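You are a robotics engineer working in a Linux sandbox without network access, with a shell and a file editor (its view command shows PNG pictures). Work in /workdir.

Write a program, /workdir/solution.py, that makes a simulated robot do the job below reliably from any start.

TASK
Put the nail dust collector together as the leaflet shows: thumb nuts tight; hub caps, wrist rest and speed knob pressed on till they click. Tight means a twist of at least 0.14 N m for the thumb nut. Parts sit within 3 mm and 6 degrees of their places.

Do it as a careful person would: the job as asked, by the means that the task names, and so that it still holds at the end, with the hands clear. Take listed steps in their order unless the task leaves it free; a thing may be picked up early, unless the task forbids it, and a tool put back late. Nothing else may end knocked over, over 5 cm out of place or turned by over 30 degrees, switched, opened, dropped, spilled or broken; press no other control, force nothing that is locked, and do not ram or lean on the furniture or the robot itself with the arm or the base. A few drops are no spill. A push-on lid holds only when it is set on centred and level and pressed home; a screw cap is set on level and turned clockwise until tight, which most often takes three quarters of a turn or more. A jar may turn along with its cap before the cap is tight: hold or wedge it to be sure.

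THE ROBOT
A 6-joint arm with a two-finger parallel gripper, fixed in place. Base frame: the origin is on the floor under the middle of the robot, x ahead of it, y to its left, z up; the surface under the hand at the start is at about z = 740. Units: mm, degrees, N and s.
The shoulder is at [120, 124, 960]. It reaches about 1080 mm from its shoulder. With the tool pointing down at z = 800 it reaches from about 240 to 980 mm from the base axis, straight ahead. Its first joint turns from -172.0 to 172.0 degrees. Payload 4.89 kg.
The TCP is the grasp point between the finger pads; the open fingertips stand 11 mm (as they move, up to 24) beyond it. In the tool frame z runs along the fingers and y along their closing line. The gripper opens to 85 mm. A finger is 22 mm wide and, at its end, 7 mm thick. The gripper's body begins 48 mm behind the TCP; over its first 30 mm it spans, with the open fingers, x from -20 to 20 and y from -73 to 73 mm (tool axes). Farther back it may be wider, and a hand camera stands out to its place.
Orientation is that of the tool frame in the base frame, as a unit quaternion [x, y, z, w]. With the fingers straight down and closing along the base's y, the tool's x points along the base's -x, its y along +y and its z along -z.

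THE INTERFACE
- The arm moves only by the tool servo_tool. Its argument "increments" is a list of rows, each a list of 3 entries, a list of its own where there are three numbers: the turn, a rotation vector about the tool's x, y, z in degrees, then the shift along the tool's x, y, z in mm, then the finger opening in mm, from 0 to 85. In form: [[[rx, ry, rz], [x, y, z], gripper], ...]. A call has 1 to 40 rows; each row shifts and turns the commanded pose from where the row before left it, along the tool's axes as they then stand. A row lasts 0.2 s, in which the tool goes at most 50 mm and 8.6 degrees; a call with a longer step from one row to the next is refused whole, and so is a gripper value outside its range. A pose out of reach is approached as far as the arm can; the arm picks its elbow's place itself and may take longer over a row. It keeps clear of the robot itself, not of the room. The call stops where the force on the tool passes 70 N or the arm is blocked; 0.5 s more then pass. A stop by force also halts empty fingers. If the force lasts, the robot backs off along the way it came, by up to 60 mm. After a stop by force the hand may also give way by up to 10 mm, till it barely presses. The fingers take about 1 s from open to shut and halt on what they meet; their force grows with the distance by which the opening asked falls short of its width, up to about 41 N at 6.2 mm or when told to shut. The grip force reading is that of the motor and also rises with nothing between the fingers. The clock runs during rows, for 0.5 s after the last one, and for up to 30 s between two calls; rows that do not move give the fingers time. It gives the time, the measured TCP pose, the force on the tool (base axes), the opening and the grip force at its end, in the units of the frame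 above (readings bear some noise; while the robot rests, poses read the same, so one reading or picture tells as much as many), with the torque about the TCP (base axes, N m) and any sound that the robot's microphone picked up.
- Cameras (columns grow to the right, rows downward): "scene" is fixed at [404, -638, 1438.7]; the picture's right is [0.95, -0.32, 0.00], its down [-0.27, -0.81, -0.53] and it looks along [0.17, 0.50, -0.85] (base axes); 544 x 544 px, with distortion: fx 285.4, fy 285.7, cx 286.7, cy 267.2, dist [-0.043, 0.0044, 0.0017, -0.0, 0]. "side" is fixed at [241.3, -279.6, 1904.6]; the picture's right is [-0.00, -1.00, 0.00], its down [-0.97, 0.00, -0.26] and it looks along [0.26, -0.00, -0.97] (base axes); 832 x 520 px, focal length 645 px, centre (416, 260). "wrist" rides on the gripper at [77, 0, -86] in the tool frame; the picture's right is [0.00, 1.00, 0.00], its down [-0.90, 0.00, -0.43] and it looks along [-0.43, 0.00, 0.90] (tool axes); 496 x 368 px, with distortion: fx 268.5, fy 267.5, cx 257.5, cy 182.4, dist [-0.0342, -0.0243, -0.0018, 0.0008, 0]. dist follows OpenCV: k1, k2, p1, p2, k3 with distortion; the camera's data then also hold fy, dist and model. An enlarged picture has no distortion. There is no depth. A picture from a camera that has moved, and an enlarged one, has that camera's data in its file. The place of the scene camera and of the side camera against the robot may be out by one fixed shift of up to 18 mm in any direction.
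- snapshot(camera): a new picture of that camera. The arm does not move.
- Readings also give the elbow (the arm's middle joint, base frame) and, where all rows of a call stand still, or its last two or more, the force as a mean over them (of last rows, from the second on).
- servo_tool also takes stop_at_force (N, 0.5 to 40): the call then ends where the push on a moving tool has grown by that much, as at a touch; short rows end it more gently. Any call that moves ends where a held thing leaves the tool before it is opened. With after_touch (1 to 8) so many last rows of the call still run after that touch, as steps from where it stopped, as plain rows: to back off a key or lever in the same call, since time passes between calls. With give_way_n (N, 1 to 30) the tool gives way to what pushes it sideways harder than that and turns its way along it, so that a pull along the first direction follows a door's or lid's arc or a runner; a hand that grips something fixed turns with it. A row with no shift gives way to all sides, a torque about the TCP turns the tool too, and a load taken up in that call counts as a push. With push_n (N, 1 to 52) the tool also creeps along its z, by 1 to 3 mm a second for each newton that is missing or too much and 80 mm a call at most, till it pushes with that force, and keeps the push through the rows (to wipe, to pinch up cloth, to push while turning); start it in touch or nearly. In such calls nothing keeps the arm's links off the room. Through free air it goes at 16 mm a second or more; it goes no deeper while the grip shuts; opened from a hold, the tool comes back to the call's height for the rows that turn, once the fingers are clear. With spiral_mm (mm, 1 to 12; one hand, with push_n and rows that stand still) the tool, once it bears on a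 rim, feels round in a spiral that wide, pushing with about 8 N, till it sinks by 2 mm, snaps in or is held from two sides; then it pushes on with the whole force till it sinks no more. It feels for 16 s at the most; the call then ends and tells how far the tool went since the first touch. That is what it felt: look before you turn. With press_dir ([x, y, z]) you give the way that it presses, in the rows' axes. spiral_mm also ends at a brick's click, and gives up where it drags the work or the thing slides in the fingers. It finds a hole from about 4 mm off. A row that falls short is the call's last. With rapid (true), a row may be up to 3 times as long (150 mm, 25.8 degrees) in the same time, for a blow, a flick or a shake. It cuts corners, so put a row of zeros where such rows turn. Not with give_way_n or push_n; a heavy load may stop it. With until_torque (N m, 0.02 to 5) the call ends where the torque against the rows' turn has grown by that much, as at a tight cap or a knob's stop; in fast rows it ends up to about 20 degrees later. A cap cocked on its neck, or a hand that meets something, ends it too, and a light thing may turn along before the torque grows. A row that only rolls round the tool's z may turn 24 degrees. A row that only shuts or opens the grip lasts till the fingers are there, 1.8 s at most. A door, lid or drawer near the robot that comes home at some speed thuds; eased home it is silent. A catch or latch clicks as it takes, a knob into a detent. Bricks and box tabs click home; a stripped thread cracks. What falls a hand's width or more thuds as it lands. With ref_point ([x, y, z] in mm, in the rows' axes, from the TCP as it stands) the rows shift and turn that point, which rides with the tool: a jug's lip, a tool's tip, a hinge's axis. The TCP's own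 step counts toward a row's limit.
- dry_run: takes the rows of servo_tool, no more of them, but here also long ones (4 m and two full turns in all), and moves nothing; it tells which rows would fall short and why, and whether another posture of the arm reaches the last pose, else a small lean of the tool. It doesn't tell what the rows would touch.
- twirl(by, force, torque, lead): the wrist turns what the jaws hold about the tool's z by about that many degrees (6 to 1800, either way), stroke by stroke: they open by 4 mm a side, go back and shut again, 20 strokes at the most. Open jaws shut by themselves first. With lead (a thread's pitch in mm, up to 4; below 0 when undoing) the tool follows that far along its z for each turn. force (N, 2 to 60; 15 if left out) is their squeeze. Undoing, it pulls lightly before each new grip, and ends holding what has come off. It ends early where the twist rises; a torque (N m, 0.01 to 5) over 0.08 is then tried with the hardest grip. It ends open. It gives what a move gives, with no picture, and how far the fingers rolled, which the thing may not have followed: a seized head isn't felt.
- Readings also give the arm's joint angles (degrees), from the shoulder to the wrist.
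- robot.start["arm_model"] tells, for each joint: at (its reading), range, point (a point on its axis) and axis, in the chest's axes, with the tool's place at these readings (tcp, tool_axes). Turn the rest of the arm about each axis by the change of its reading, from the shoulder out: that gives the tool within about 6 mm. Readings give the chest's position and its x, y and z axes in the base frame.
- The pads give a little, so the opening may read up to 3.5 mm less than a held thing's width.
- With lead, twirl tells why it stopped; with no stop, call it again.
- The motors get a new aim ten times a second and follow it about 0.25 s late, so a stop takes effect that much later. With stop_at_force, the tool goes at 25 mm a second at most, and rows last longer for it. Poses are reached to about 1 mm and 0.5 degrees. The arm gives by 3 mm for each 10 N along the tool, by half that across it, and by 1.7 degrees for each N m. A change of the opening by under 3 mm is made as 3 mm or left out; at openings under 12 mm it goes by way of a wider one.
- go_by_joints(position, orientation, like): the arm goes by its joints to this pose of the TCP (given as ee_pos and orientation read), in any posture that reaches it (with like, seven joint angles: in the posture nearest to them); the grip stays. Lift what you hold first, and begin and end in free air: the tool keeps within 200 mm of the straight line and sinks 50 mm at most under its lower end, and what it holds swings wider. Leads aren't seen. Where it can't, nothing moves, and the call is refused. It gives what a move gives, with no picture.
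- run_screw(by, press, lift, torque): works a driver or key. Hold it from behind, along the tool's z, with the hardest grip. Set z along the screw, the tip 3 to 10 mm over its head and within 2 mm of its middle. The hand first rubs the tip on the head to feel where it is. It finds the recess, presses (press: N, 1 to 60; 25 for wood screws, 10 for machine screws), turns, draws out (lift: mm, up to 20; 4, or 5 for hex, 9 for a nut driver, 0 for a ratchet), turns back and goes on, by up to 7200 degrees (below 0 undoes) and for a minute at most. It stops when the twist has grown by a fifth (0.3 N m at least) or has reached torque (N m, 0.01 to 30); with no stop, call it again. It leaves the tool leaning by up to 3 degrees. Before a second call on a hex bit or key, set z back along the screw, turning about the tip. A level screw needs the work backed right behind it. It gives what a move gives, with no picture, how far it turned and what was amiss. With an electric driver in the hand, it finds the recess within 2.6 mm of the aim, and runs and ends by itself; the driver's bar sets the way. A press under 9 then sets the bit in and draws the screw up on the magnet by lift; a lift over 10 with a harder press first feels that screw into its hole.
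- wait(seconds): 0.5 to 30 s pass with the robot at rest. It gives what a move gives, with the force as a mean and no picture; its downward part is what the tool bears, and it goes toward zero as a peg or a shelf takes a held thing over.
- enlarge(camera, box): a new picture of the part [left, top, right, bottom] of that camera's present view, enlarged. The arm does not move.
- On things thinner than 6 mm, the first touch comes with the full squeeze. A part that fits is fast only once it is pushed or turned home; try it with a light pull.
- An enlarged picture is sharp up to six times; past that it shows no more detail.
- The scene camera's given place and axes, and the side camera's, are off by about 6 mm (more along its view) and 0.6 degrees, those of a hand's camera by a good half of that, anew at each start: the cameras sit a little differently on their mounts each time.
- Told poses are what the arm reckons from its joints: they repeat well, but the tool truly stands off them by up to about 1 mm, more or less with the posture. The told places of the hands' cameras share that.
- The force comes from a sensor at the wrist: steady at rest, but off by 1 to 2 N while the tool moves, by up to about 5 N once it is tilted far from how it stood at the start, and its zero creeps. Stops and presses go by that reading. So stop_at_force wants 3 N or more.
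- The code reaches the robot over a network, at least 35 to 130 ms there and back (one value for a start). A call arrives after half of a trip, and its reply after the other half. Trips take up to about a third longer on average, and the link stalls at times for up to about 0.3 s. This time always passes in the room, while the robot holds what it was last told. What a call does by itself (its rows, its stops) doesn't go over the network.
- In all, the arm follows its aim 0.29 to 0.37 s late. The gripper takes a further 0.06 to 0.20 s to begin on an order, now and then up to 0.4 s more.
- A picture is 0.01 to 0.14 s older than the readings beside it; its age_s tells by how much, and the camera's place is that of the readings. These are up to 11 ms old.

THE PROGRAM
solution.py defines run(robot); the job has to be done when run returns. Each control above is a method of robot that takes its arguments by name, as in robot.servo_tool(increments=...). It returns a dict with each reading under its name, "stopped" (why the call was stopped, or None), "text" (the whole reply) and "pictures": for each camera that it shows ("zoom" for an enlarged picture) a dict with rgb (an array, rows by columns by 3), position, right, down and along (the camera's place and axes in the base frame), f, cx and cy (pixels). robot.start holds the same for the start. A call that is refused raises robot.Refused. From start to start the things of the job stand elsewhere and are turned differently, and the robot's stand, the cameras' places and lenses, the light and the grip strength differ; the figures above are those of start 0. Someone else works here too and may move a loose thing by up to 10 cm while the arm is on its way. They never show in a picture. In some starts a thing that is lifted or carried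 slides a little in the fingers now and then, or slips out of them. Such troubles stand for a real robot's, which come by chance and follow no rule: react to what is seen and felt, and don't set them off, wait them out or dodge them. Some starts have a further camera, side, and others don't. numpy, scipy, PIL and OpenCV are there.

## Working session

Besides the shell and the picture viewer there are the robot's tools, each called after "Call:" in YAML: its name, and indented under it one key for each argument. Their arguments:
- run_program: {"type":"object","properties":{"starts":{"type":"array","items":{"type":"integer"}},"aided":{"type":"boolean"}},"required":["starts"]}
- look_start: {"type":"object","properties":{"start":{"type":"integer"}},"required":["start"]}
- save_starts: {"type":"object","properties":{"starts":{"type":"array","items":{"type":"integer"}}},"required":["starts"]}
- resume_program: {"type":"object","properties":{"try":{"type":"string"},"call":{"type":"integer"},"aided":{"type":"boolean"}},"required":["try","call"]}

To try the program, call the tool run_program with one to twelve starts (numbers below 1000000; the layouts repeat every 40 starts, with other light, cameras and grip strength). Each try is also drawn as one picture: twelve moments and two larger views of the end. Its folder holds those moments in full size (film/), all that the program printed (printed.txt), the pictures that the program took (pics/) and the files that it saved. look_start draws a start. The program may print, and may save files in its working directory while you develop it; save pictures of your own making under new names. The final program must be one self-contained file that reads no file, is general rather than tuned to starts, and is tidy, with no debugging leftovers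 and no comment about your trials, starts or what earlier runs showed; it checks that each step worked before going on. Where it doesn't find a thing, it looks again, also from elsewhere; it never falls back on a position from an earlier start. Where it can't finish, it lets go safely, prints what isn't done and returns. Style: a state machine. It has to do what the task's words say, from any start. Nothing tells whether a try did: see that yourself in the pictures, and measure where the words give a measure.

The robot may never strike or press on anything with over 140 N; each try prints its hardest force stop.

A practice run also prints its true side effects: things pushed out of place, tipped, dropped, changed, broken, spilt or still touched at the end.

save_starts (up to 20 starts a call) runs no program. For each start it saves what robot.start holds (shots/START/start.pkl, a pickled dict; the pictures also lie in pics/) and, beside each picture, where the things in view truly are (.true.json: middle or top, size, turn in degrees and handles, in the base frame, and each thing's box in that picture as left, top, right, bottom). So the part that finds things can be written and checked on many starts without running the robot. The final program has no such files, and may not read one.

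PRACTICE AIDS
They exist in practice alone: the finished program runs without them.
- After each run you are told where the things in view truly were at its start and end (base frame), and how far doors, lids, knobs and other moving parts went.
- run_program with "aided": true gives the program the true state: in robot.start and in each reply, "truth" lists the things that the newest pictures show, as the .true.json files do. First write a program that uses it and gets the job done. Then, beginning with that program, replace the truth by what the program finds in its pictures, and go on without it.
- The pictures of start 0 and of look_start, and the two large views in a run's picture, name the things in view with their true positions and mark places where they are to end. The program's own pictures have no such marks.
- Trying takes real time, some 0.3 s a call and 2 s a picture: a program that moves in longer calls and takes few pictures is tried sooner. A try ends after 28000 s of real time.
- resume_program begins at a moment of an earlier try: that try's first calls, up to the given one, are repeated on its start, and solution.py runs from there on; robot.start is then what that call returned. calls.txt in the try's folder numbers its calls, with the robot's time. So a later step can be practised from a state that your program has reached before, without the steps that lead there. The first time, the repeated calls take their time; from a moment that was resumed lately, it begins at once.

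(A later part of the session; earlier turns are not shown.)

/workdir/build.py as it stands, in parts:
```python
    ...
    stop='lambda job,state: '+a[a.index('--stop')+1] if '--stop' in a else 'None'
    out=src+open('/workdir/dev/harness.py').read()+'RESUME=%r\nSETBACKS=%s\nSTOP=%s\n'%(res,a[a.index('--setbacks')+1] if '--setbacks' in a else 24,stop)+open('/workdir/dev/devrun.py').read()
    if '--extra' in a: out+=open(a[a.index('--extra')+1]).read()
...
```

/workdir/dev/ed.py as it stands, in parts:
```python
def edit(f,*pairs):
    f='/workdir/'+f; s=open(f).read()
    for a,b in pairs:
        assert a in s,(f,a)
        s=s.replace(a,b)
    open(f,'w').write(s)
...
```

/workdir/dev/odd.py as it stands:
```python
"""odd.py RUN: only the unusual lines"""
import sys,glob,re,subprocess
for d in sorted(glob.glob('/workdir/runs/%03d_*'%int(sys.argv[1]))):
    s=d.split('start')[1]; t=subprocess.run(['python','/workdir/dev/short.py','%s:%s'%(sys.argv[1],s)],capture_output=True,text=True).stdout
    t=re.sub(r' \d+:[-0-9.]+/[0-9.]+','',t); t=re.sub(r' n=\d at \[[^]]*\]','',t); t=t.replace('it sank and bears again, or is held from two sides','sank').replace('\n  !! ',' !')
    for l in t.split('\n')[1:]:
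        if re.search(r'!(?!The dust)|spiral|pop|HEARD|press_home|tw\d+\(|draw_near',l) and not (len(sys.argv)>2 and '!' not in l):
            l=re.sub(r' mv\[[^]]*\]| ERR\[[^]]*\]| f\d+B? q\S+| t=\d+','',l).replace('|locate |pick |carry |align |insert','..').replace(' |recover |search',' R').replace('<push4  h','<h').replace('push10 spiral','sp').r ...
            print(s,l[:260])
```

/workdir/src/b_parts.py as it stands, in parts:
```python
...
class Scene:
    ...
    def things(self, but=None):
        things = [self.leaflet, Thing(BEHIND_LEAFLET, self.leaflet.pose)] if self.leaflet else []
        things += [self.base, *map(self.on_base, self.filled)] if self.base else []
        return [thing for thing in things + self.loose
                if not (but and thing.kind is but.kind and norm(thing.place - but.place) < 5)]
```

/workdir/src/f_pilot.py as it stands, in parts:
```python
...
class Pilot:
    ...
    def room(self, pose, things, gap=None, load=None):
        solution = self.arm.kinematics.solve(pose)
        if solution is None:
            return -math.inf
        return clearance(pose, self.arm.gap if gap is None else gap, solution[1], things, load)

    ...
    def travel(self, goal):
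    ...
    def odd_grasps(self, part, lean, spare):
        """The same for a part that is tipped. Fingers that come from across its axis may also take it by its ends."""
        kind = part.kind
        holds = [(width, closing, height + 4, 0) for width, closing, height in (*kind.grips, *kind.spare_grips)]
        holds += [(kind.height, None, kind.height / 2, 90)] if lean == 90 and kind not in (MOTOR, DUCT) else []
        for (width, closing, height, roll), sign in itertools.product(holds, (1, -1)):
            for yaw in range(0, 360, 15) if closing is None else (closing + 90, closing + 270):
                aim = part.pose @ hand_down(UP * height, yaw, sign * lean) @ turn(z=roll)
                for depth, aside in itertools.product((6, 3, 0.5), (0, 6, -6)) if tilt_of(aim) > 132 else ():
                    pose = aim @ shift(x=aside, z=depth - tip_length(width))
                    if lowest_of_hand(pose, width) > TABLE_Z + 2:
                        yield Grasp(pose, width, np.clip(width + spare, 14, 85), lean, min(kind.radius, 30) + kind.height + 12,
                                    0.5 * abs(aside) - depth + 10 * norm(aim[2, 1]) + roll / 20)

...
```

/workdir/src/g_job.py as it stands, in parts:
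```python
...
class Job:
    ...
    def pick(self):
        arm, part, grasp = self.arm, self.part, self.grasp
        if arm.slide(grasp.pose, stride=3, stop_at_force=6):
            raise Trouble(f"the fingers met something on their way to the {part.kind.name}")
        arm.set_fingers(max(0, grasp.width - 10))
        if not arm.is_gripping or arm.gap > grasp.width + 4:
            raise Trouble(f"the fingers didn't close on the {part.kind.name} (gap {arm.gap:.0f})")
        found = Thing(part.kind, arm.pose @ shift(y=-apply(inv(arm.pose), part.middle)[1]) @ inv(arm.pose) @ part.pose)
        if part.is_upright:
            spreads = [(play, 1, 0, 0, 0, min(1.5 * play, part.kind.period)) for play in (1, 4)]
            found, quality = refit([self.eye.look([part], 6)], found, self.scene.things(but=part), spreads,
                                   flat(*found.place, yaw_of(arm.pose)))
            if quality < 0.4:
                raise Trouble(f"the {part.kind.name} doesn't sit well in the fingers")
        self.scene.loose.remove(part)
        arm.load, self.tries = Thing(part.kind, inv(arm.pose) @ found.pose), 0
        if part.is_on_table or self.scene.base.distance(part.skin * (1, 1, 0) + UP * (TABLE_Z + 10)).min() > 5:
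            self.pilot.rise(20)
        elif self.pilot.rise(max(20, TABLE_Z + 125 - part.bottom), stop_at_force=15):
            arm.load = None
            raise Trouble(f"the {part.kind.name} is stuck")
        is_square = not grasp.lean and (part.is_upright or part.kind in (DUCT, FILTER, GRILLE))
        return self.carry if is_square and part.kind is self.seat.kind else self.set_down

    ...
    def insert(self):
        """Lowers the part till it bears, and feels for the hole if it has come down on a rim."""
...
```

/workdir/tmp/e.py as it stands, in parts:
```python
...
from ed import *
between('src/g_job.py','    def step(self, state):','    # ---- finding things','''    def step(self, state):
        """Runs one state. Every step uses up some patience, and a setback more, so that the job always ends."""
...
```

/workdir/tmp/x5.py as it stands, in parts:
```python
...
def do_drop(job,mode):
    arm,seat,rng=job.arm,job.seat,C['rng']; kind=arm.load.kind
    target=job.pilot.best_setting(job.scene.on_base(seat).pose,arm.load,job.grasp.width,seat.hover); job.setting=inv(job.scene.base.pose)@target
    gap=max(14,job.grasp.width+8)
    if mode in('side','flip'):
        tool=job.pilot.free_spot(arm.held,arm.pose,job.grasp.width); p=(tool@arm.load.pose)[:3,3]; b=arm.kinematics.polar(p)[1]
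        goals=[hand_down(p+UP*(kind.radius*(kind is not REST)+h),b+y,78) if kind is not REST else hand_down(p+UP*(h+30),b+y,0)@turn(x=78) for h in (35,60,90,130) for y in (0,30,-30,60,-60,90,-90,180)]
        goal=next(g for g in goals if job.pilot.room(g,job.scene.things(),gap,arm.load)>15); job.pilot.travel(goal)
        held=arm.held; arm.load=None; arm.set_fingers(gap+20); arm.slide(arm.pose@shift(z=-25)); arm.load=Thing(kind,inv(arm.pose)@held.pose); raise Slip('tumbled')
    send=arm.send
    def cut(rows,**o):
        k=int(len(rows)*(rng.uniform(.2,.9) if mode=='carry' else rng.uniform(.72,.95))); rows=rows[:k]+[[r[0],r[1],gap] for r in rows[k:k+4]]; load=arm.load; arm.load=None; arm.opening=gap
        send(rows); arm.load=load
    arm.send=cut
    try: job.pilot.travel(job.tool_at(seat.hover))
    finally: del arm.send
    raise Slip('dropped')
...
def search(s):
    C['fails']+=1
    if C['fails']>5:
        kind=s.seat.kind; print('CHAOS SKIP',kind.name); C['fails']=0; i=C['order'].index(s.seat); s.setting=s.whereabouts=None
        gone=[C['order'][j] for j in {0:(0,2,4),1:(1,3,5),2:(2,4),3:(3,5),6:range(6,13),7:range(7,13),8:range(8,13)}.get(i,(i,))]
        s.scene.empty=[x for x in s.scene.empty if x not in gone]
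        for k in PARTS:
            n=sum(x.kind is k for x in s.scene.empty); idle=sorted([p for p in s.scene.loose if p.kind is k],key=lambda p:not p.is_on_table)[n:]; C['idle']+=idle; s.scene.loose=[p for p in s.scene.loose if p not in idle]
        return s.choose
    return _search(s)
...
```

```bash
cd /workdir && python - <<'E'
import sys; sys.path.insert(0,'/workdir/dev')
from ed import *
edit('src/f_pilot.py',("        holds = [(width, closing, height + 4, 0) for width, closing, height in (*kind.grips, *kind.spare_grips)]\n",
"        holds = [(width, closing, 4 + (min(height, 16) if lean > 90 else height), 0)\n                 for width, closing, height in (*kind.grips, *kind.spare_grips)]\n"))
edit('src/g_job.py',("arm.gap > grasp.width + 4:","arm.gap > grasp.width + (4 if part.is_upright else 7):"),(" (gap {arm.gap:.0f})",""))
s=open('tmp/chaos.py').read()
s=s.replace("goal=next(g for g in goals if job.pilot.room(g,job.scene.things(),gap,arm.load)>15); job.pilot.travel(goal)","goal=next((g for g in goals if job.pilot.room(g,job.scene.things(),gap,arm.load)>15),None)\n        if goal is None: return do_drop(job,'late')\n        job.pilot.travel(goal)")
s=s.replace("(.2,.9) if mode=='carry' else rng.uniform(.72,.95)","(.2,.9) if mode=='carry' else rng.uniform(.6,.9)").replace("C['fails']>5","C['fails']>6")
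open('tmp/chaos.py','w').write(s)
E
(cat tmp/chaos.py; echo "PLAN=lambda rng:[(0,'late'),(1,None),(2,None),(3,'late'),(4,'late'),(5,'late'),(13,'late'),(14,rng.choice(['late','side']))]"; echo "REAL=1700") > tmp/x5.py; python build.py dev --extra tmp/x5.py
```

```text
built 2049 lines
```

Call:
run_program:
  starts: [20,24,27,28,31,34,37,39]
  aided: true

```text
start 20: the program ran to its end; ended at 815 s after 306 calls; force stops 0; side effects: none; picture: runs/023_start20/film.png
truly, at the start (base frame, mm): dust collector base middle [626.0, -393.0, 794.0], turned -91.0 degrees; fan motor middle [425.0, -194.0, 766.0], turned -159.0 degrees; fan rotor middle [517.0, -841.0, 749.0], turned -175.0 degrees; fan motor middle [467.0, -389.0, 766.0], turned 165.0 degrees; fan rotor middle [495.0, -627.0, 749.0], turned -1.0 degrees; fan duct middle [725.0, -33.0, 781.0], turned 95.0 degrees; pleated filter middle [593.0, -110.0, 751.0], turned -91.0 degrees; grille middle [748.0, -718.0, 748.0], turned -90.0 degrees; hub cap middle [600.0, -643.0, 746.0], turned -165.0 degrees; hub cap middle [544.0, -701.0, 746.0], turned -91.0 degrees; thumb nut middle [814.0, -432.0, 746.0], turned -170.0 degrees; thumb nut middle [749.0, -466.0, 746.0], turned -22.0 degrees; thumb nut middle [763.0, -370.0, 746.0], turned -64.0 degrees; thumb nut middle [813.0, -558.0, 746.0], turned -140.0 degrees; wrist rest middle [494.0, -165.0, 767.0], turned -94.0 degrees; speed knob middle [584.0, -577.0, 748.0], turned -149.0 degrees
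truly, at the end (base frame, mm): dust collector base middle [626.0, -393.0, 794.0], turned -91.0 degrees; fan motor middle [652.0, -439.0, 778.0], turned 179.0 degrees; fan rotor middle [652.0, -440.0, 787.0], turned 155.0 degrees; fan motor middle [654.0, -348.0, 778.0], turned 179.0 degrees; fan rotor middle [654.0, -348.0, 787.0], turned 23.0 degrees; fan duct middle [725.0, -33.0, 781.0], turned 95.0 degrees; pleated filter middle [593.0, -110.0, 751.0], turned -91.0 degrees; grille middle [748.0, -718.0, 748.0], turned -90.0 degrees; hub cap middle [628.0, -474.0, 761.0], turned 101.0 degrees; hub cap middle [544.0, -701.0, 746.0], turned -91.0 degrees; thumb nut middle [814.0, -432.0, 746.0], turned -170.0 degrees; thumb nut middle [749.0, -466.0, 746.0], turned -22.0 degrees; thumb nut middle [763.0, -370.0, 746.0], turned -64.0 degrees; thumb nut middle [813.0, -558.0, 746.0], turned -140.0 degrees; wrist rest middle [494.0, -165.0, 767.0], turned -94.0 degrees; speed knob middle [584.0, -577.0, 748.0], turned -149.0 degrees
END #306 locate left 4 setbacks 5

start 24: the program ran to its end; ended at 910 s after 377 calls; force stops 0; side effects: none; picture: runs/023_start24/film.png
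truly, at the start (base frame, mm): dust collector base middle [681.0, -283.0, 794.0], turned -108.0 degrees; fan motor middle [851.0, -453.0, 766.0], turned 17.0 degrees; fan rotor middle [602.0, -525.0, 749.0], turned -86.0 degrees; fan motor middle [481.0, -245.0, 766.0], turned -42.0 degrees; fan rotor middle [574.0, -679.0, 749.0], turned -129.0 degrees; fan duct middle [879.0, 35.0, 781.0], turned 178.0 degrees; pleated filter middle [670.0, 87.0, 751.0], turned 74.0 degrees; grille middle [792.0, -624.0, 748.0], turned 96.0 degrees; hub cap middle [512.0, -536.0, 746.0], turned -76.0 degrees; hub cap middle [669.0, -672.0, 746.0], turned -109.0 degrees; thumb nut middle [879.0, -238.0, 746.0], turned 69.0 degrees; thumb nut middle [868.0, -184.0, 746.0], turned 145.0 degrees; thumb nut middle [904.0, -594.0, 746.0], turned 76.0 degrees; thumb nut middle [495.0, -346.0, 746.0], turned 67.0 degrees; wrist rest middle [531.0, -12.0, 767.0], turned -81.0 degrees; speed knob middle [486.0, -440.0, 748.0], turned -164.0 degrees
truly, at the end (base frame, mm): dust collector base middle [679.0, -283.0, 794.0], turned -109.0 degrees; fan motor middle [718.0, -249.0, 778.0], turned -19.0 degrees; fan rotor middle [690.0, -336.0, 787.0], turned -73.0 degrees; fan motor middle [689.0, -336.0, 778.0], turned -19.0 degrees; fan rotor middle [718.0, -249.0, 787.0], turned -110.0 degrees; fan duct middle [879.0, 35.0, 781.0], turned 178.0 degrees; pleated filter middle [670.0, 87.0, 751.0], turned 74.0 degrees; grille middle [792.0, -624.0, 748.0], turned 96.0 degrees; hub cap middle [689.0, -336.0, 803.0], turned 90.0 degrees; hub cap middle [629.0, -376.0, 761.0], turned 11.0 degrees; thumb nut middle [879.0, -238.0, 746.0], turned 69.0 degrees; thumb nut middle [868.0,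 -184.0, 746.0], turned 145.0 degrees; thumb nut middle [904.0, -594.0, 746.0], turned 76.0 degrees; thumb nut middle [495.0, -346.0, 746.0], turned 67.0 degrees; wrist rest middle [531.0, -12.0, 767.0], turned -81.0 degrees; speed knob middle [486.0, -440.0, 748.0], turned -164.0 degrees
END #377 recover left 3 setbacks 6

start 27: the program ran to its end; ended at 1147 s after 397 calls; force stops 0; side effects: none; picture: runs/023_start27/film.png
truly, at the start (base frame, mm): dust collector base middle [704.0, -360.0, 794.0], turned -90.0 degrees; fan motor middle [549.0, -396.0, 766.0], turned 170.0 degrees; fan rotor middle [490.0, -575.0, 749.0], turned -96.0 degrees; fan motor middle [549.0, -473.0, 766.0], turned -1.0 degrees; fan rotor middle [569.0, -703.0, 749.0], turned -1.0 degrees; fan duct middle [862.0, -105.0, 781.0], turned -92.0 degrees; pleated filter middle [694.0, -83.0, 751.0], turned -127.0 degrees; grille middle [838.0, -663.0, 748.0], turned -80.0 degrees; hub cap middle [502.0, -262.0, 746.0], turned 155.0 degrees; hub cap middle [554.0, -224.0, 746.0], turned 177.0 degrees; thumb nut middle [855.0, -430.0, 746.0], turned -25.0 degrees; thumb nut middle [563.0, -301.0, 746.0], turned 147.0 degrees; thumb nut middle [853.0, -270.0, 746.0], turned 141.0 degrees; thumb nut middle [666.0, -562.0, 746.0], turned -22.0 degrees; wrist rest middle [528.0, -106.0, 767.0], turned -117.0 degrees; speed knob middle [657.0, -674.0, 748.0], turned 129.0 degrees
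truly, at the end (base frame, mm): dust collector base middle [704.0, -360.0, 794.0], turned -90.0 degrees; fan motor middle [731.0, -406.0, 778.0], turned -90.0 degrees; fan rotor middle [731.0, -406.0, 787.0], turned -74.0 degrees; fan motor middle [731.0, -314.0, 778.0], turned 0.0 degrees; fan rotor middle [731.0, -314.0, 787.0], turned 36.0 degrees; fan duct middle [862.0, -105.0, 781.0], turned -92.0 degrees; pleated filter middle [694.0, -83.0, 751.0], turned -127.0 degrees; grille middle [838.0, -663.0, 748.0], turned -80.0 degrees; hub cap middle [704.0, -364.0, 758.0], turned -120.0 degrees; hub cap middle [554.0, -224.0, 746.0], turned 177.0 degrees; thumb nut middle [855.0, -430.0, 746.0], turned -25.0 degrees; thumb nut middle [563.0, -301.0, 746.0], turned 147.0 degrees; thumb nut middle [853.0, -270.0, 746.0], turned 141.0 degrees; thumb nut middle [666.0, -562.0, 746.0], turned -22.0 degrees; wrist rest middle [528.0, -106.0, 767.0], turned -117.0 degrees; speed knob middle [657.0, -674.0, 748.0], turned 129.0 degrees
END #397 locate left 4 setbacks 4

start 28: the program ran to its end; ended at 1032 s after 409 calls; force stops 0; side effects: dust knob is still touched; picture: runs/023_start28/film.png
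truly, at the start (base frame, mm): dust collector base middle [623.0, -410.0, 794.0], turned -90.0 degrees; fan motor middle [454.0, -348.0, 766.0], turned -156.0 degrees; fan rotor middle [576.0, -635.0, 749.0], turned -71.0 degrees; fan motor middle [408.0, -282.0, 766.0], turned -34.0 degrees; fan rotor middle [485.0, -786.0, 749.0], turned -66.0 degrees; fan duct middle [671.0, -107.0, 781.0], turned -86.0 degrees; pleated filter middle [552.0, -161.0, 751.0], turned -89.0 degrees; grille middle [719.0, -715.0, 748.0], turned -101.0 degrees; hub cap middle [468.0, -237.0, 746.0], turned 10.0 degrees; hub cap middle [439.0, -632.0, 746.0], turned 169.0 degrees; thumb nut middle [767.0, -381.0, 746.0], turned -71.0 degrees; thumb nut middle [757.0, -205.0, 746.0], turned -7.0 degrees; thumb nut middle [791.0, -253.0, 746.0], turned -136.0 degrees; thumb nut middle [749.0, -491.0, 746.0], turned -30.0 degrees; wrist rest middle [463.0, -126.0, 767.0], turned -91.0 degrees; speed knob middle [480.0, -506.0, 748.0], turned -168.0 degrees
truly, at the end (base frame, mm): dust collector base middle [623.0, -410.0, 794.0], turned -90.0 degrees; fan motor middle [650.0, -364.0, 778.0], turned -90.0 degrees; fan rotor middle [650.0, -456.0, 787.0], turned -67.0 degrees; fan motor middle [650.0, -456.0, 778.0], turned 0.0 degrees; fan rotor middle [650.0, -364.0, 787.0], turned -29.0 degrees; fan duct middle [671.0, -107.0, 781.0], turned -86.0 degrees; pleated filter middle [552.0, -161.0, 751.0], turned -89.0 degrees; grille middle [719.0, -715.0, 748.0], turned -101.0 degrees; hub cap middle [650.0, -456.0, 803.0], turned 29.0 degrees; hub cap middle [650.0, -364.0, 804.0], turned -169.0 degrees; thumb nut middle [767.0, -381.0, 746.0], turned -71.0 degrees; thumb nut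 middle [757.0, -205.0, 746.0], turned -7.0 degrees; thumb nut middle [791.0, -253.0, 746.0], turned -136.0 degrees; thumb nut middle [749.0, -491.0, 746.0], turned -30.0 degrees; wrist rest middle [463.0, -126.0, 767.0], turned -91.0 degrees; speed knob middle [562.0, -498.0, 784.0], turned -156.0 degrees
END #409 press left 2 setbacks 6

start 31: the program ran to its end; ended at 893 s after 328 calls; force stops 0; side effects: none; picture: runs/023_start31/film.png
truly, at the start (base frame, mm): dust collector base middle [576.0, -421.0, 794.0], turned -177.0 degrees; fan motor middle [507.0, -252.0, 766.0], turned -33.0 degrees; fan rotor middle [497.0, -595.0, 749.0], turned -80.0 degrees; fan motor middle [324.0, -146.0, 766.0], turned -26.0 degrees; fan rotor middle [421.0, -747.0, 749.0], turned -135.0 degrees; fan duct middle [632.0, -85.0, 781.0], turned -90.0 degrees; pleated filter middle [509.0, -80.0, 751.0], turned -92.0 degrees; grille middle [650.0, -686.0, 748.0], turned -81.0 degrees; hub cap middle [590.0, -262.0, 746.0], turned -77.0 degrees; hub cap middle [351.0, -280.0, 746.0], turned 173.0 degrees; thumb nut middle [726.0, -86.0, 746.0], turned 106.0 degrees; thumb nut middle [693.0, -263.0, 746.0], turned 113.0 degrees; thumb nut middle [733.0, -367.0, 746.0], turned 171.0 degrees; thumb nut middle [380.0, -524.0, 746.0], turned 35.0 degrees; wrist rest middle [402.0, -158.0, 767.0], turned -87.0 degrees; speed knob middle [412.0, -578.0, 748.0], turned 144.0 degrees
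truly, at the end (base frame, mm): dust collector base middle [575.0, -420.0, 794.0], turned -176.0 degrees; fan motor middle [531.0, -450.0, 778.0], turned 4.0 degrees; fan rotor middle [531.0, -450.0, 787.0], turned -67.0 degrees; fan motor middle [623.0, -443.0, 778.0], turned 93.0 degrees; fan rotor middle [623.0, -444.0, 787.0], turned -95.0 degrees; fan duct middle [632.0, -85.0, 781.0], turned -90.0 degrees; pleated filter middle [509.0, -80.0, 751.0], turned -92.0 degrees; grille middle [650.0, -686.0, 748.0], turned -81.0 degrees; hub cap middle [590.0, -262.0, 746.0], turned -77.0 degrees; hub cap middle [487.0, -406.0, 761.0], turned -73.0 degrees; thumb nut middle [726.0, -86.0, 746.0], turned 106.0 degrees; thumb nut middle [693.0, -263.0, 746.0], turned 113.0 degrees; thumb nut middle [733.0, -367.0, 746.0], turned 171.0 degrees; thumb nut middle [380.0, -524.0, 746.0], turned 35.0 degrees; wrist rest middle [402.0, -158.0, 767.0], turned -87.0 degrees; speed knob middle [412.0, -578.0, 748.0], turned 144.0 degrees
END #328 choose left 4 setbacks 5

start 34: the program ran to its end; ended at 691 s after 276 calls; force stops 0; side effects: none; picture: runs/023_start34/film.png
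truly, at the start (base frame, mm): dust collector base middle [644.0, -376.0, 794.0], turned -98.0 degrees; fan motor middle [457.0, -272.0, 766.0], turned -76.0 degrees; fan rotor middle [468.0, -663.0, 749.0], turned -23.0 degrees; fan motor middle [429.0, -476.0, 766.0], turned -106.0 degrees; fan rotor middle [470.0, -770.0, 749.0], turned 177.0 degrees; fan duct middle [684.0, -63.0, 781.0], turned -96.0 degrees; pleated filter middle [533.0, -130.0, 751.0], turned -81.0 degrees; grille middle [687.0, -680.0, 748.0], turned -92.0 degrees; hub cap middle [498.0, -443.0, 746.0], turned -86.0 degrees; hub cap middle [457.0, -580.0, 746.0], turned 162.0 degrees; thumb nut middle [789.0, -287.0, 746.0], turned 67.0 degrees; thumb nut middle [788.0, -468.0, 746.0], turned -110.0 degrees; thumb nut middle [437.0, -531.0, 746.0], turned 175.0 degrees; thumb nut middle [802.0, -624.0, 746.0], turned -30.0 degrees; wrist rest middle [418.0, -122.0, 767.0], turned 94.0 degrees; speed knob middle [476.0, -394.0, 748.0], turned -113.0 degrees
truly, at the end (base frame, mm): dust collector base middle [645.0, -375.0, 794.0], turned -98.0 degrees; fan motor middle [668.0, -425.0, 781.0], turned -8.0 degrees; fan rotor middle [670.0, -425.0, 790.0], turned 12.0 degrees; fan motor middle [677.0, -334.0, 778.0], turned -98.0 degrees; fan rotor middle [677.0, -333.0, 787.0], turned -103.0 degrees; fan duct middle [684.0, -63.0, 781.0], turned -96.0 degrees; pleated filter middle [533.0, -130.0, 751.0], turned -81.0 degrees; grille middle [687.0, -680.0, 748.0], turned -92.0 degrees; hub cap middle [619.0, -402.0, 761.0], turned -77.0 degrees; hub cap middle [457.0, -580.0, 746.0], turned 162.0 degrees; thumb nut middle [789.0, -287.0, 746.0], turned 67.0 degrees; thumb nut middle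 [788.0, -468.0, 746.0], turned -110.0 degrees; thumb nut middle [437.0, -531.0, 746.0], turned 175.0 degrees; thumb nut middle [802.0, -624.0, 746.0], turned -30.0 degrees; wrist rest middle [418.0, -122.0, 767.0], turned 94.0 degrees; speed knob middle [476.0, -394.0, 748.0], turned -113.0 degrees
END #276 recover left 4 setbacks 5

start 37: the program ran to its end; ended at 1037 s after 342 calls; force stops 0; side effects: none; picture: runs/023_start37/film.png
truly, at the start (base frame, mm): dust collector base middle [589.0, -376.0, 794.0], turned -87.0 degrees; fan motor middle [387.0, -39.0, 766.0], turned 82.0 degrees; fan rotor middle [603.0, -564.0, 749.0], turned -82.0 degrees; fan motor middle [410.0, -283.0, 766.0], turned -14.0 degrees; fan rotor middle [491.0, -741.0, 749.0], turned -4.0 degrees; fan duct middle [725.0, -125.0, 781.0], turned -87.0 degrees; pleated filter middle [595.0, -98.0, 751.0], turned 97.0 degrees; grille middle [747.0, -701.0, 748.0], turned -14.0 degrees; hub cap middle [466.0, -596.0, 746.0], turned -92.0 degrees; hub cap middle [395.0, -475.0, 746.0], turned -95.0 degrees; thumb nut middle [393.0, -340.0, 746.0], turned -4.0 degrees; thumb nut middle [723.0, -285.0, 746.0], turned 172.0 degrees; thumb nut middle [708.0, -580.0, 746.0], turned -37.0 degrees; thumb nut middle [441.0, -526.0, 746.0], turned -113.0 degrees; wrist rest middle [463.0, -133.0, 767.0], turned -78.0 degrees; speed knob middle [747.0, -518.0, 748.0], turned 111.0 degrees
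truly, at the end (base frame, mm): dust collector base middle [589.0, -376.0, 794.0], turned -87.0 degrees; fan motor middle [593.0, -326.0, 768.0], turned 100.0 degrees; fan rotor middle [603.0, -564.0, 749.0], turned -82.0 degrees; fan motor middle [619.0, -420.0, 778.0], turned 3.0 degrees; fan rotor middle [491.0, -741.0, 749.0], turned -4.0 degrees; fan duct middle [725.0, -125.0, 781.0], turned -87.0 degrees; pleated filter middle [595.0, -98.0, 751.0], turned 97.0 degrees; grille middle [747.0, -701.0, 748.0], turned -14.0 degrees; hub cap middle [466.0, -596.0, 746.0], turned -92.0 degrees; hub cap middle [395.0, -475.0, 746.0], turned -95.0 degrees; thumb nut middle [393.0, -340.0, 746.0], turned -4.0 degrees; thumb nut middle [723.0, -285.0, 746.0], turned 172.0 degrees; thumb nut middle [708.0, -580.0, 746.0], turned -37.0 degrees; thumb nut middle [441.0, -526.0, 746.0], turned -113.0 degrees; wrist rest middle [463.0, -133.0, 767.0], turned -78.0 degrees; speed knob middle [747.0, -518.0, 748.0], turned 111.0 degrees
END #342 recover left 7 setbacks 3

start 39: the program ran to its end; ended at 799 s after 303 calls; force stops 0; side effects: none; picture: runs/023_start39/film.png
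truly, at the start (base frame, mm): dust collector base middle [620.0, -337.0, 794.0], turned -89.0 degrees; fan motor middle [491.0, -407.0, 766.0], turned -70.0 degrees; fan rotor middle [513.0, -604.0, 749.0], turned 176.0 degrees; fan motor middle [428.0, -283.0, 766.0], turned -108.0 degrees; fan rotor middle [458.0, -737.0, 749.0], turned -119.0 degrees; fan duct middle [683.0, -50.0, 781.0], turned 87.0 degrees; pleated filter middle [522.0, -101.0, 751.0], turned 96.0 degrees; grille middle [749.0, -668.0, 748.0], turned -5.0 degrees; hub cap middle [798.0, -424.0, 746.0], turned -29.0 degrees; hub cap middle [506.0, -527.0, 746.0], turned -27.0 degrees; thumb nut middle [802.0, -288.0, 746.0], turned 176.0 degrees; thumb nut middle [420.0, -346.0, 746.0], turned 26.0 degrees; thumb nut middle [787.0, -339.0, 746.0], turned 168.0 degrees; thumb nut middle [594.0, -565.0, 746.0], turned 38.0 degrees; wrist rest middle [393.0, -125.0, 767.0], turned 108.0 degrees; speed knob middle [663.0, -514.0, 748.0], turned 71.0 degrees
truly, at the end (base frame, mm): dust collector base middle [620.0, -337.0, 794.0], turned -89.0 degrees; fan motor middle [645.0, -290.0, 778.0], turned -89.0 degrees; fan rotor middle [647.0, -382.0, 787.0], turned -158.0 degrees; fan motor middle [648.0, -382.0, 778.0], turned 91.0 degrees; fan rotor middle [645.0, -290.0, 787.0], turned -68.0 degrees; fan duct middle [683.0, -50.0, 781.0], turned 87.0 degrees; pleated filter middle [522.0, -101.0, 751.0], turned 96.0 degrees; grille middle [749.0, -668.0, 748.0], turned -5.0 degrees; hub cap middle [798.0, -424.0, 746.0], turned -29.0 degrees; hub cap middle [629.0, -414.0, 761.0], turned 45.0 degrees; thumb nut middle [802.0, -288.0, 746.0], turned 176.0 degrees; thumb nut middle [420.0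, -346.0, 746.0], turned 26.0 degrees; thumb nut middle [787.0, -339.0, 746.0], turned 168.0 degrees; thumb nut middle [594.0, -565.0, 746.0], turned 38.0 degrees; wrist rest middle [393.0, -125.0, 767.0], turned 108.0 degrees; speed knob middle [663.0, -514.0, 748.0], turned 71.0 degrees
END #303 recover left 4 setbacks 5
```

```bash
cd /workdir; wc -l src/*.py; python dev/odd.py 23 x | cut -c1-220 | head -150
```

```text
  137 src/a_geometry.py
  178 src/b_parts.py
  314 src/c_vision.py
  243 src/d_search.py
  223 src/e_arm.py
  321 src/f_pilot.py
  435 src/g_job.py
    7 src/h_run.py
 1858 total
20 #39 fan motor |locate |pick |carry !CHAOS late fan motor !carry: dropped R st7/8 !settle0 fan motor -> tilt 0 z 14 true tilt 0 err [-0.5 -0.3 1.8] 48s
20 #127 fan rotor |locate |pick |carry !CHAOS late fan rotor !carry: dropped R st4/5 !settle1 fan rotor -> tilt 11 z 34 true tilt 10 err [-0.4 -0. 0.5] 93s
20 #163 fan rotor |locate |pick g(0 30 48 -5.0 11) |set_down lean 0 <h-37.4> |search st5/5 !settle2 fan rotor -> tilt 0 z -0 true tilt 0 err [0.2 0.2 0. ] 65s
20 #216 hub cap |locate |pick |carry !CHAOS late hub cap < h thud> !carry: dropped R st3/4 !settle3 hub cap -> tilt 89 z 12 true tilt 90 err [-0.3 0.2 0.4] 40s
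20 #252 hub cap |locate !locate: the hub cap can't be reached R st3/4 !settle4 hub cap -> tilt 88 z 12 true tilt 90 err [-0.4 0.3 0.3] 56s
20 #279 hub cap |locate !locate: the hub cap can't be reached R st3/4 !settle5 hub cap -> tilt 89 z 12 true tilt 90 err [-0.3 0.2 0.2] 51s
20 #306 hub cap |locate !DEV ABORT
24 #36 fan motor |locate |pick |carry !CHAOS late fan motor !carry: dropped R st7/8 !settle0 fan motor -> tilt 0 z 22 true tilt 0 err [1.4 0. 1.8] 53s
24 #128 fan rotor |locate |pick |carry !CHAOS late fan rotor < h thud> !carry: dropped R st4/5 !settle1 fan rotor -> tilt 21 z 28 true tilt 21 err [ 0.6 -0.1 -0.6] 113s
24 #164 fan rotor |locate |pick g(0 30 48 -3.1 21) |set_down lean 0 |search st5/5 !settle2 fan rotor -> tilt 0 z -0 true tilt 0 err [ 0.8 -0.5 0. ] 66s
24 #219 hub cap |locate |pick |carry !CHAOS late hub cap !carry: dropped R st4/4 !settle3 hub cap -> tilt 89 z 1 true tilt 90 err [ 1.6 -0.3 0.8] 34s
24 #255 hub cap |locate |pick g(60 18 28 0.7 30) |set_down lean 60 |search st4/4 !settle4 hub cap -> tilt 0 z -0 true tilt 0 err [1.2 0.2 0.5] 22s
24 #314 hub cap |locate |pick |carry !CHAOS late hub cap !carry: dropped R st2/3 !settle5 hub cap -> tilt 85 z 12 true tilt 85 err [ 0.6 -0.4 0.7] 49s
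24 #350 hub cap |locate !locate: the hub cap can't be reached R st2/3 !settle6 hub cap -> tilt 84 z 12 true tilt 85 err [ 0.6 -0.2 0.7] 45s
24 #377 hub cap |locate !locate: the hub cap can't be reached |recover !DEV ABORT
27 #26 fan motor |locate |pick |carry !CHAOS late fan motor !carry: dropped R st7/8 !settle0 fan motor -> tilt 98 z 12 true tilt 97 err [ 1.7 0.7 -0.3] 42s
27 #58 fan motor |locate |pick g(60 32 50 -0.4 41) !pick: the fingers didn't close on the fan motor R st7/8 !settle1 fan motor -> None true tilt 97 err [-45.1 -2.6 3.8] 18s !settle2 fan motor -> None true tilt 97 err [-4
27 #154 fan motor |locate |pick g(60 32 50 5.0 26) |set_down lean 60 <h26.0> |search st7/8 !settle6 fan motor -> tilt 99 z 0 true tilt 97 err [ 0.5 0.5 -0.4] 29s
27 #189 fan motor |locate |pick g(60 32 50 -6.0 39) |set_down lean 60 <h-10.7> |search st8/8 !settle7 fan motor -> tilt 0 z 0 true tilt 0 err [ 0.2 -0.3 0. ] 40s
27 #278 fan rotor |locate |pick |carry !CHAOS late fan rotor < h thud> !carry: dropped R st4/5 !settle8 fan rotor -> tilt 17 z 35 true tilt 17 err [-0. 0.1 0.7] 93s
27 #310 fan rotor |locate |pick g(0 30 48 -4.6 17) |set_down lean 0 <h-37.6> |search st5/5 !settle9 fan rotor -> tilt 0 z -0 true tilt 0 err [ 0.8 -0.6 0. ] 88s
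27 #363 hub cap |locate |pick |carry !CHAOS late hub cap !carry: dropped R st3/4 !settle10 hub cap -> tilt 178 z 12 true tilt 180 err [ 0.2 -0.4 0.4] 46s
27 #397 hub cap |locate !DEV ABORT
28 #26 fan motor |locate |pick |carry !CHAOS late fan motor !carry: dropped R st7/8 !settle0 fan motor -> tilt 0 z 36 true tilt 0 err [-0.9 -0.6 1.5] 49s
28 #120 fan rotor |locate |pick |carry !CHAOS late fan rotor !carry: dropped R st4/5 !settle1 fan rotor -> tilt 17 z 34 true tilt 16 err [-0. -0.1 -0.1] 114s
28 #156 fan rotor |locate |pick g(0 30 48 -5.9 17) |set_down lean 0 <h-38.2> |search st5/5 !settle2 fan rotor -> tilt 0 z -0 true tilt 0 err [-0.7 -0.5 0. ] 64s
28 #191 fan rotor |locate |pick !pick: the fingers didn't close on the fan rotor R st5/5 !settle3 fan rotor -> tilt 0 z -0 true tilt 0 err [-0.7 0.1 0. ] 43s
28 #242 hub cap |locate |pick |carry !CHAOS late hub cap !carry: dropped R st3/4 !settle4 hub cap -> tilt 5 z 12 true tilt 0 err [-0.3 -0.8 1. ] 39s
28 #276 hub cap |locate |pick g(15 18 28 0.1 20) |set_down lean 15 <h-54.8> |search st4/4 !settle5 hub cap -> tilt 0 z -0 true tilt 0 err [-0.3 -0.4 0.5] 34s
28 #333 hub cap |locate |pick |carry !CHAOS late hub cap !carry: dropped R
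28 #357 speed knob |locate |pick |carry !CHAOS late speed knob !carry: dropped R st1/2 !settle6 speed knob -> tilt 0 z 34 true tilt 0 err [-0.8 -0.7 -0. ] 48s
28 #393 speed knob .. <h9.5> <push10  h1.4> <h1.5> |press height 1.5 !DEV ABORT
31 #26 fan motor |locate |pick |carry !CHAOS late fan motor < h thud> !carry: dropped R st7/8 !settle0 fan motor -> tilt 15 z 13 true tilt 15 err [-0. -0.9 2.2] 34s
31 #62 fan motor |locate |pick g(0 32 50 -5.9 15) |set_down lean 0 <h-10.2> |search st8/8 !settle1 fan motor -> tilt 0 z 0 true tilt 0 err [ 0. -0.3 0. ] 20s
31 #151 fan rotor |locate |pick |carry !CHAOS late fan rotor !carry: dropped R st5/5 !settle2 fan rotor -> tilt 13 z 1 true tilt 13 err [ 0.4 -0.5 0.4] 105s
31 #187 fan rotor |locate |pick g(0 30 48 -5.8 13) |set_down lean 0 <h-38.1> |search st5/5 !settle3 fan rotor -> tilt 0 z -0 true tilt 0 err [ 0.5 -1. 0. ] 42s
31 #238 hub cap |locate |pick |carry !CHAOS late hub cap !carry: dropped R st3/4 !settle4 hub cap -> tilt 89 z 13 true tilt 90 err [-0.1 -0.7 0.6] 31s
31 #274 hub cap |locate !locate: the hub cap can't be reached R st3/4 !settle5 hub cap -> tilt 90 z 12 true tilt 90 err [-0.1 -0.7 0.5] 44s
31 #301 hub cap |locate !locate: the hub cap can't be reached R st3/4 !settle6 hub cap -> tilt 89 z 12 true tilt 90 err [-0. -0.8 0.4] 51s
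31 #328 hub cap !DEV ABORT
34 #26 fan motor |locate |pick |carry !CHAOS late fan motor <the held thing left the tool h> !carry: dropped R st8/8 !settle0 fan motor -> tilt 0 z 0 true tilt 0 err [-0.5 0.1 0. ] 20s
34 #118 fan rotor |locate |pick |carry !CHAOS late fan rotor !carry: dropped R st4/5 !settle1 fan rotor -> tilt 160 z 13 true tilt 160 err [-0.4 -0.4 1.1] 48s
34 #154 fan rotor |locate |pick g(165 75 85 5.5 18) !pick: the fingers didn't close on the fan rotor R st4/5 !settle2 fan rotor -> tilt 158 z 13 true tilt 158 err [-0.2 -0.6 0.6] 106s
34 #187 fan rotor |locate |pick g(135 75 85 -5.5 23) |set_down lean 135 <h-0.2> |search st5/5 !settle3 fan rotor -> tilt 0 z -0 true tilt 0 err [-0.4 -0.4 0. ] 66s
34 #240 hub cap |locate |pick |carry !CHAOS late hub cap !carry: dropped R st3/4 !settle4 hub cap -> tilt 85 z 11 true tilt 85 err [-1.1 -0.4 -0.1] 58s
34 #276 hub cap |locate !locate: the hub cap can't be reached |recover !DEV ABORT
37 #26 fan motor |locate |pick |carry !CHAOS late fan motor !carry: dropped R st7/8 !settle0 fan motor -> None true tilt 97 err [-32.3 -33.8 19.9] 17s !settle1 fan motor -> None true tilt 97 err [-44. 22.3 4. ] 36s !sett
37 #198 fan motor |search st6/7 !settle9 fan motor -> None true tilt 97 err [-40.3 -14.8 3.1] 40s st6/7 !settle10 fan motor -> None true tilt 97 err [-44.5 -1.3 4.1] 35s !settle11 fan motor -> None true tilt 97 err [ 87.
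39 #26 fan motor |locate |pick |carry !CHAOS late fan motor !carry: dropped R st7/8 !settle0 fan motor -> tilt 99 z 12 true tilt 97 err [ 1. 1.2 -0.9] 54s
39 #62 fan motor |locate |pick g(60 32 50 -2.9 39) |set_down lean 60 <h-9.1> |search st8/8 !settle1 fan motor -> tilt 0 z 0 true tilt 0 err [0.3 1.3 0. ] 29s
39 #151 fan rotor |locate |pick |carry !CHAOS late fan rotor < h thud> !carry: dropped R st4/5 !settle2 fan rotor -> tilt 32 z 12 true tilt 32 err [-0.2 1.2 -0.9] 103s
39 #187 fan rotor |locate |pick g(15 30 48 0.1 17) |set_down lean 15 <h-38.6> |search st5/5 !settle3 fan rotor -> tilt 0 z -0 true tilt 0 err [-0.1 1.1 0. ] 74s
39 #240 hub cap |locate |pick |carry !CHAOS late hub cap < h thud> !carry: dropped R st3/4 !settle4 hub cap -> tilt 92 z 12 true tilt 90 err [-0.3 0.9 -0.2] 55s
39 #276 hub cap |locate !locate: the hub cap can't be reached R st3/4 !settle5 hub cap -> tilt 91 z 12 true tilt 90 err [-0.3 0.8 -0.2] 64s
39 #303 hub cap |locate !locate: the hub cap can't be reached |recover !DEV ABORT
```

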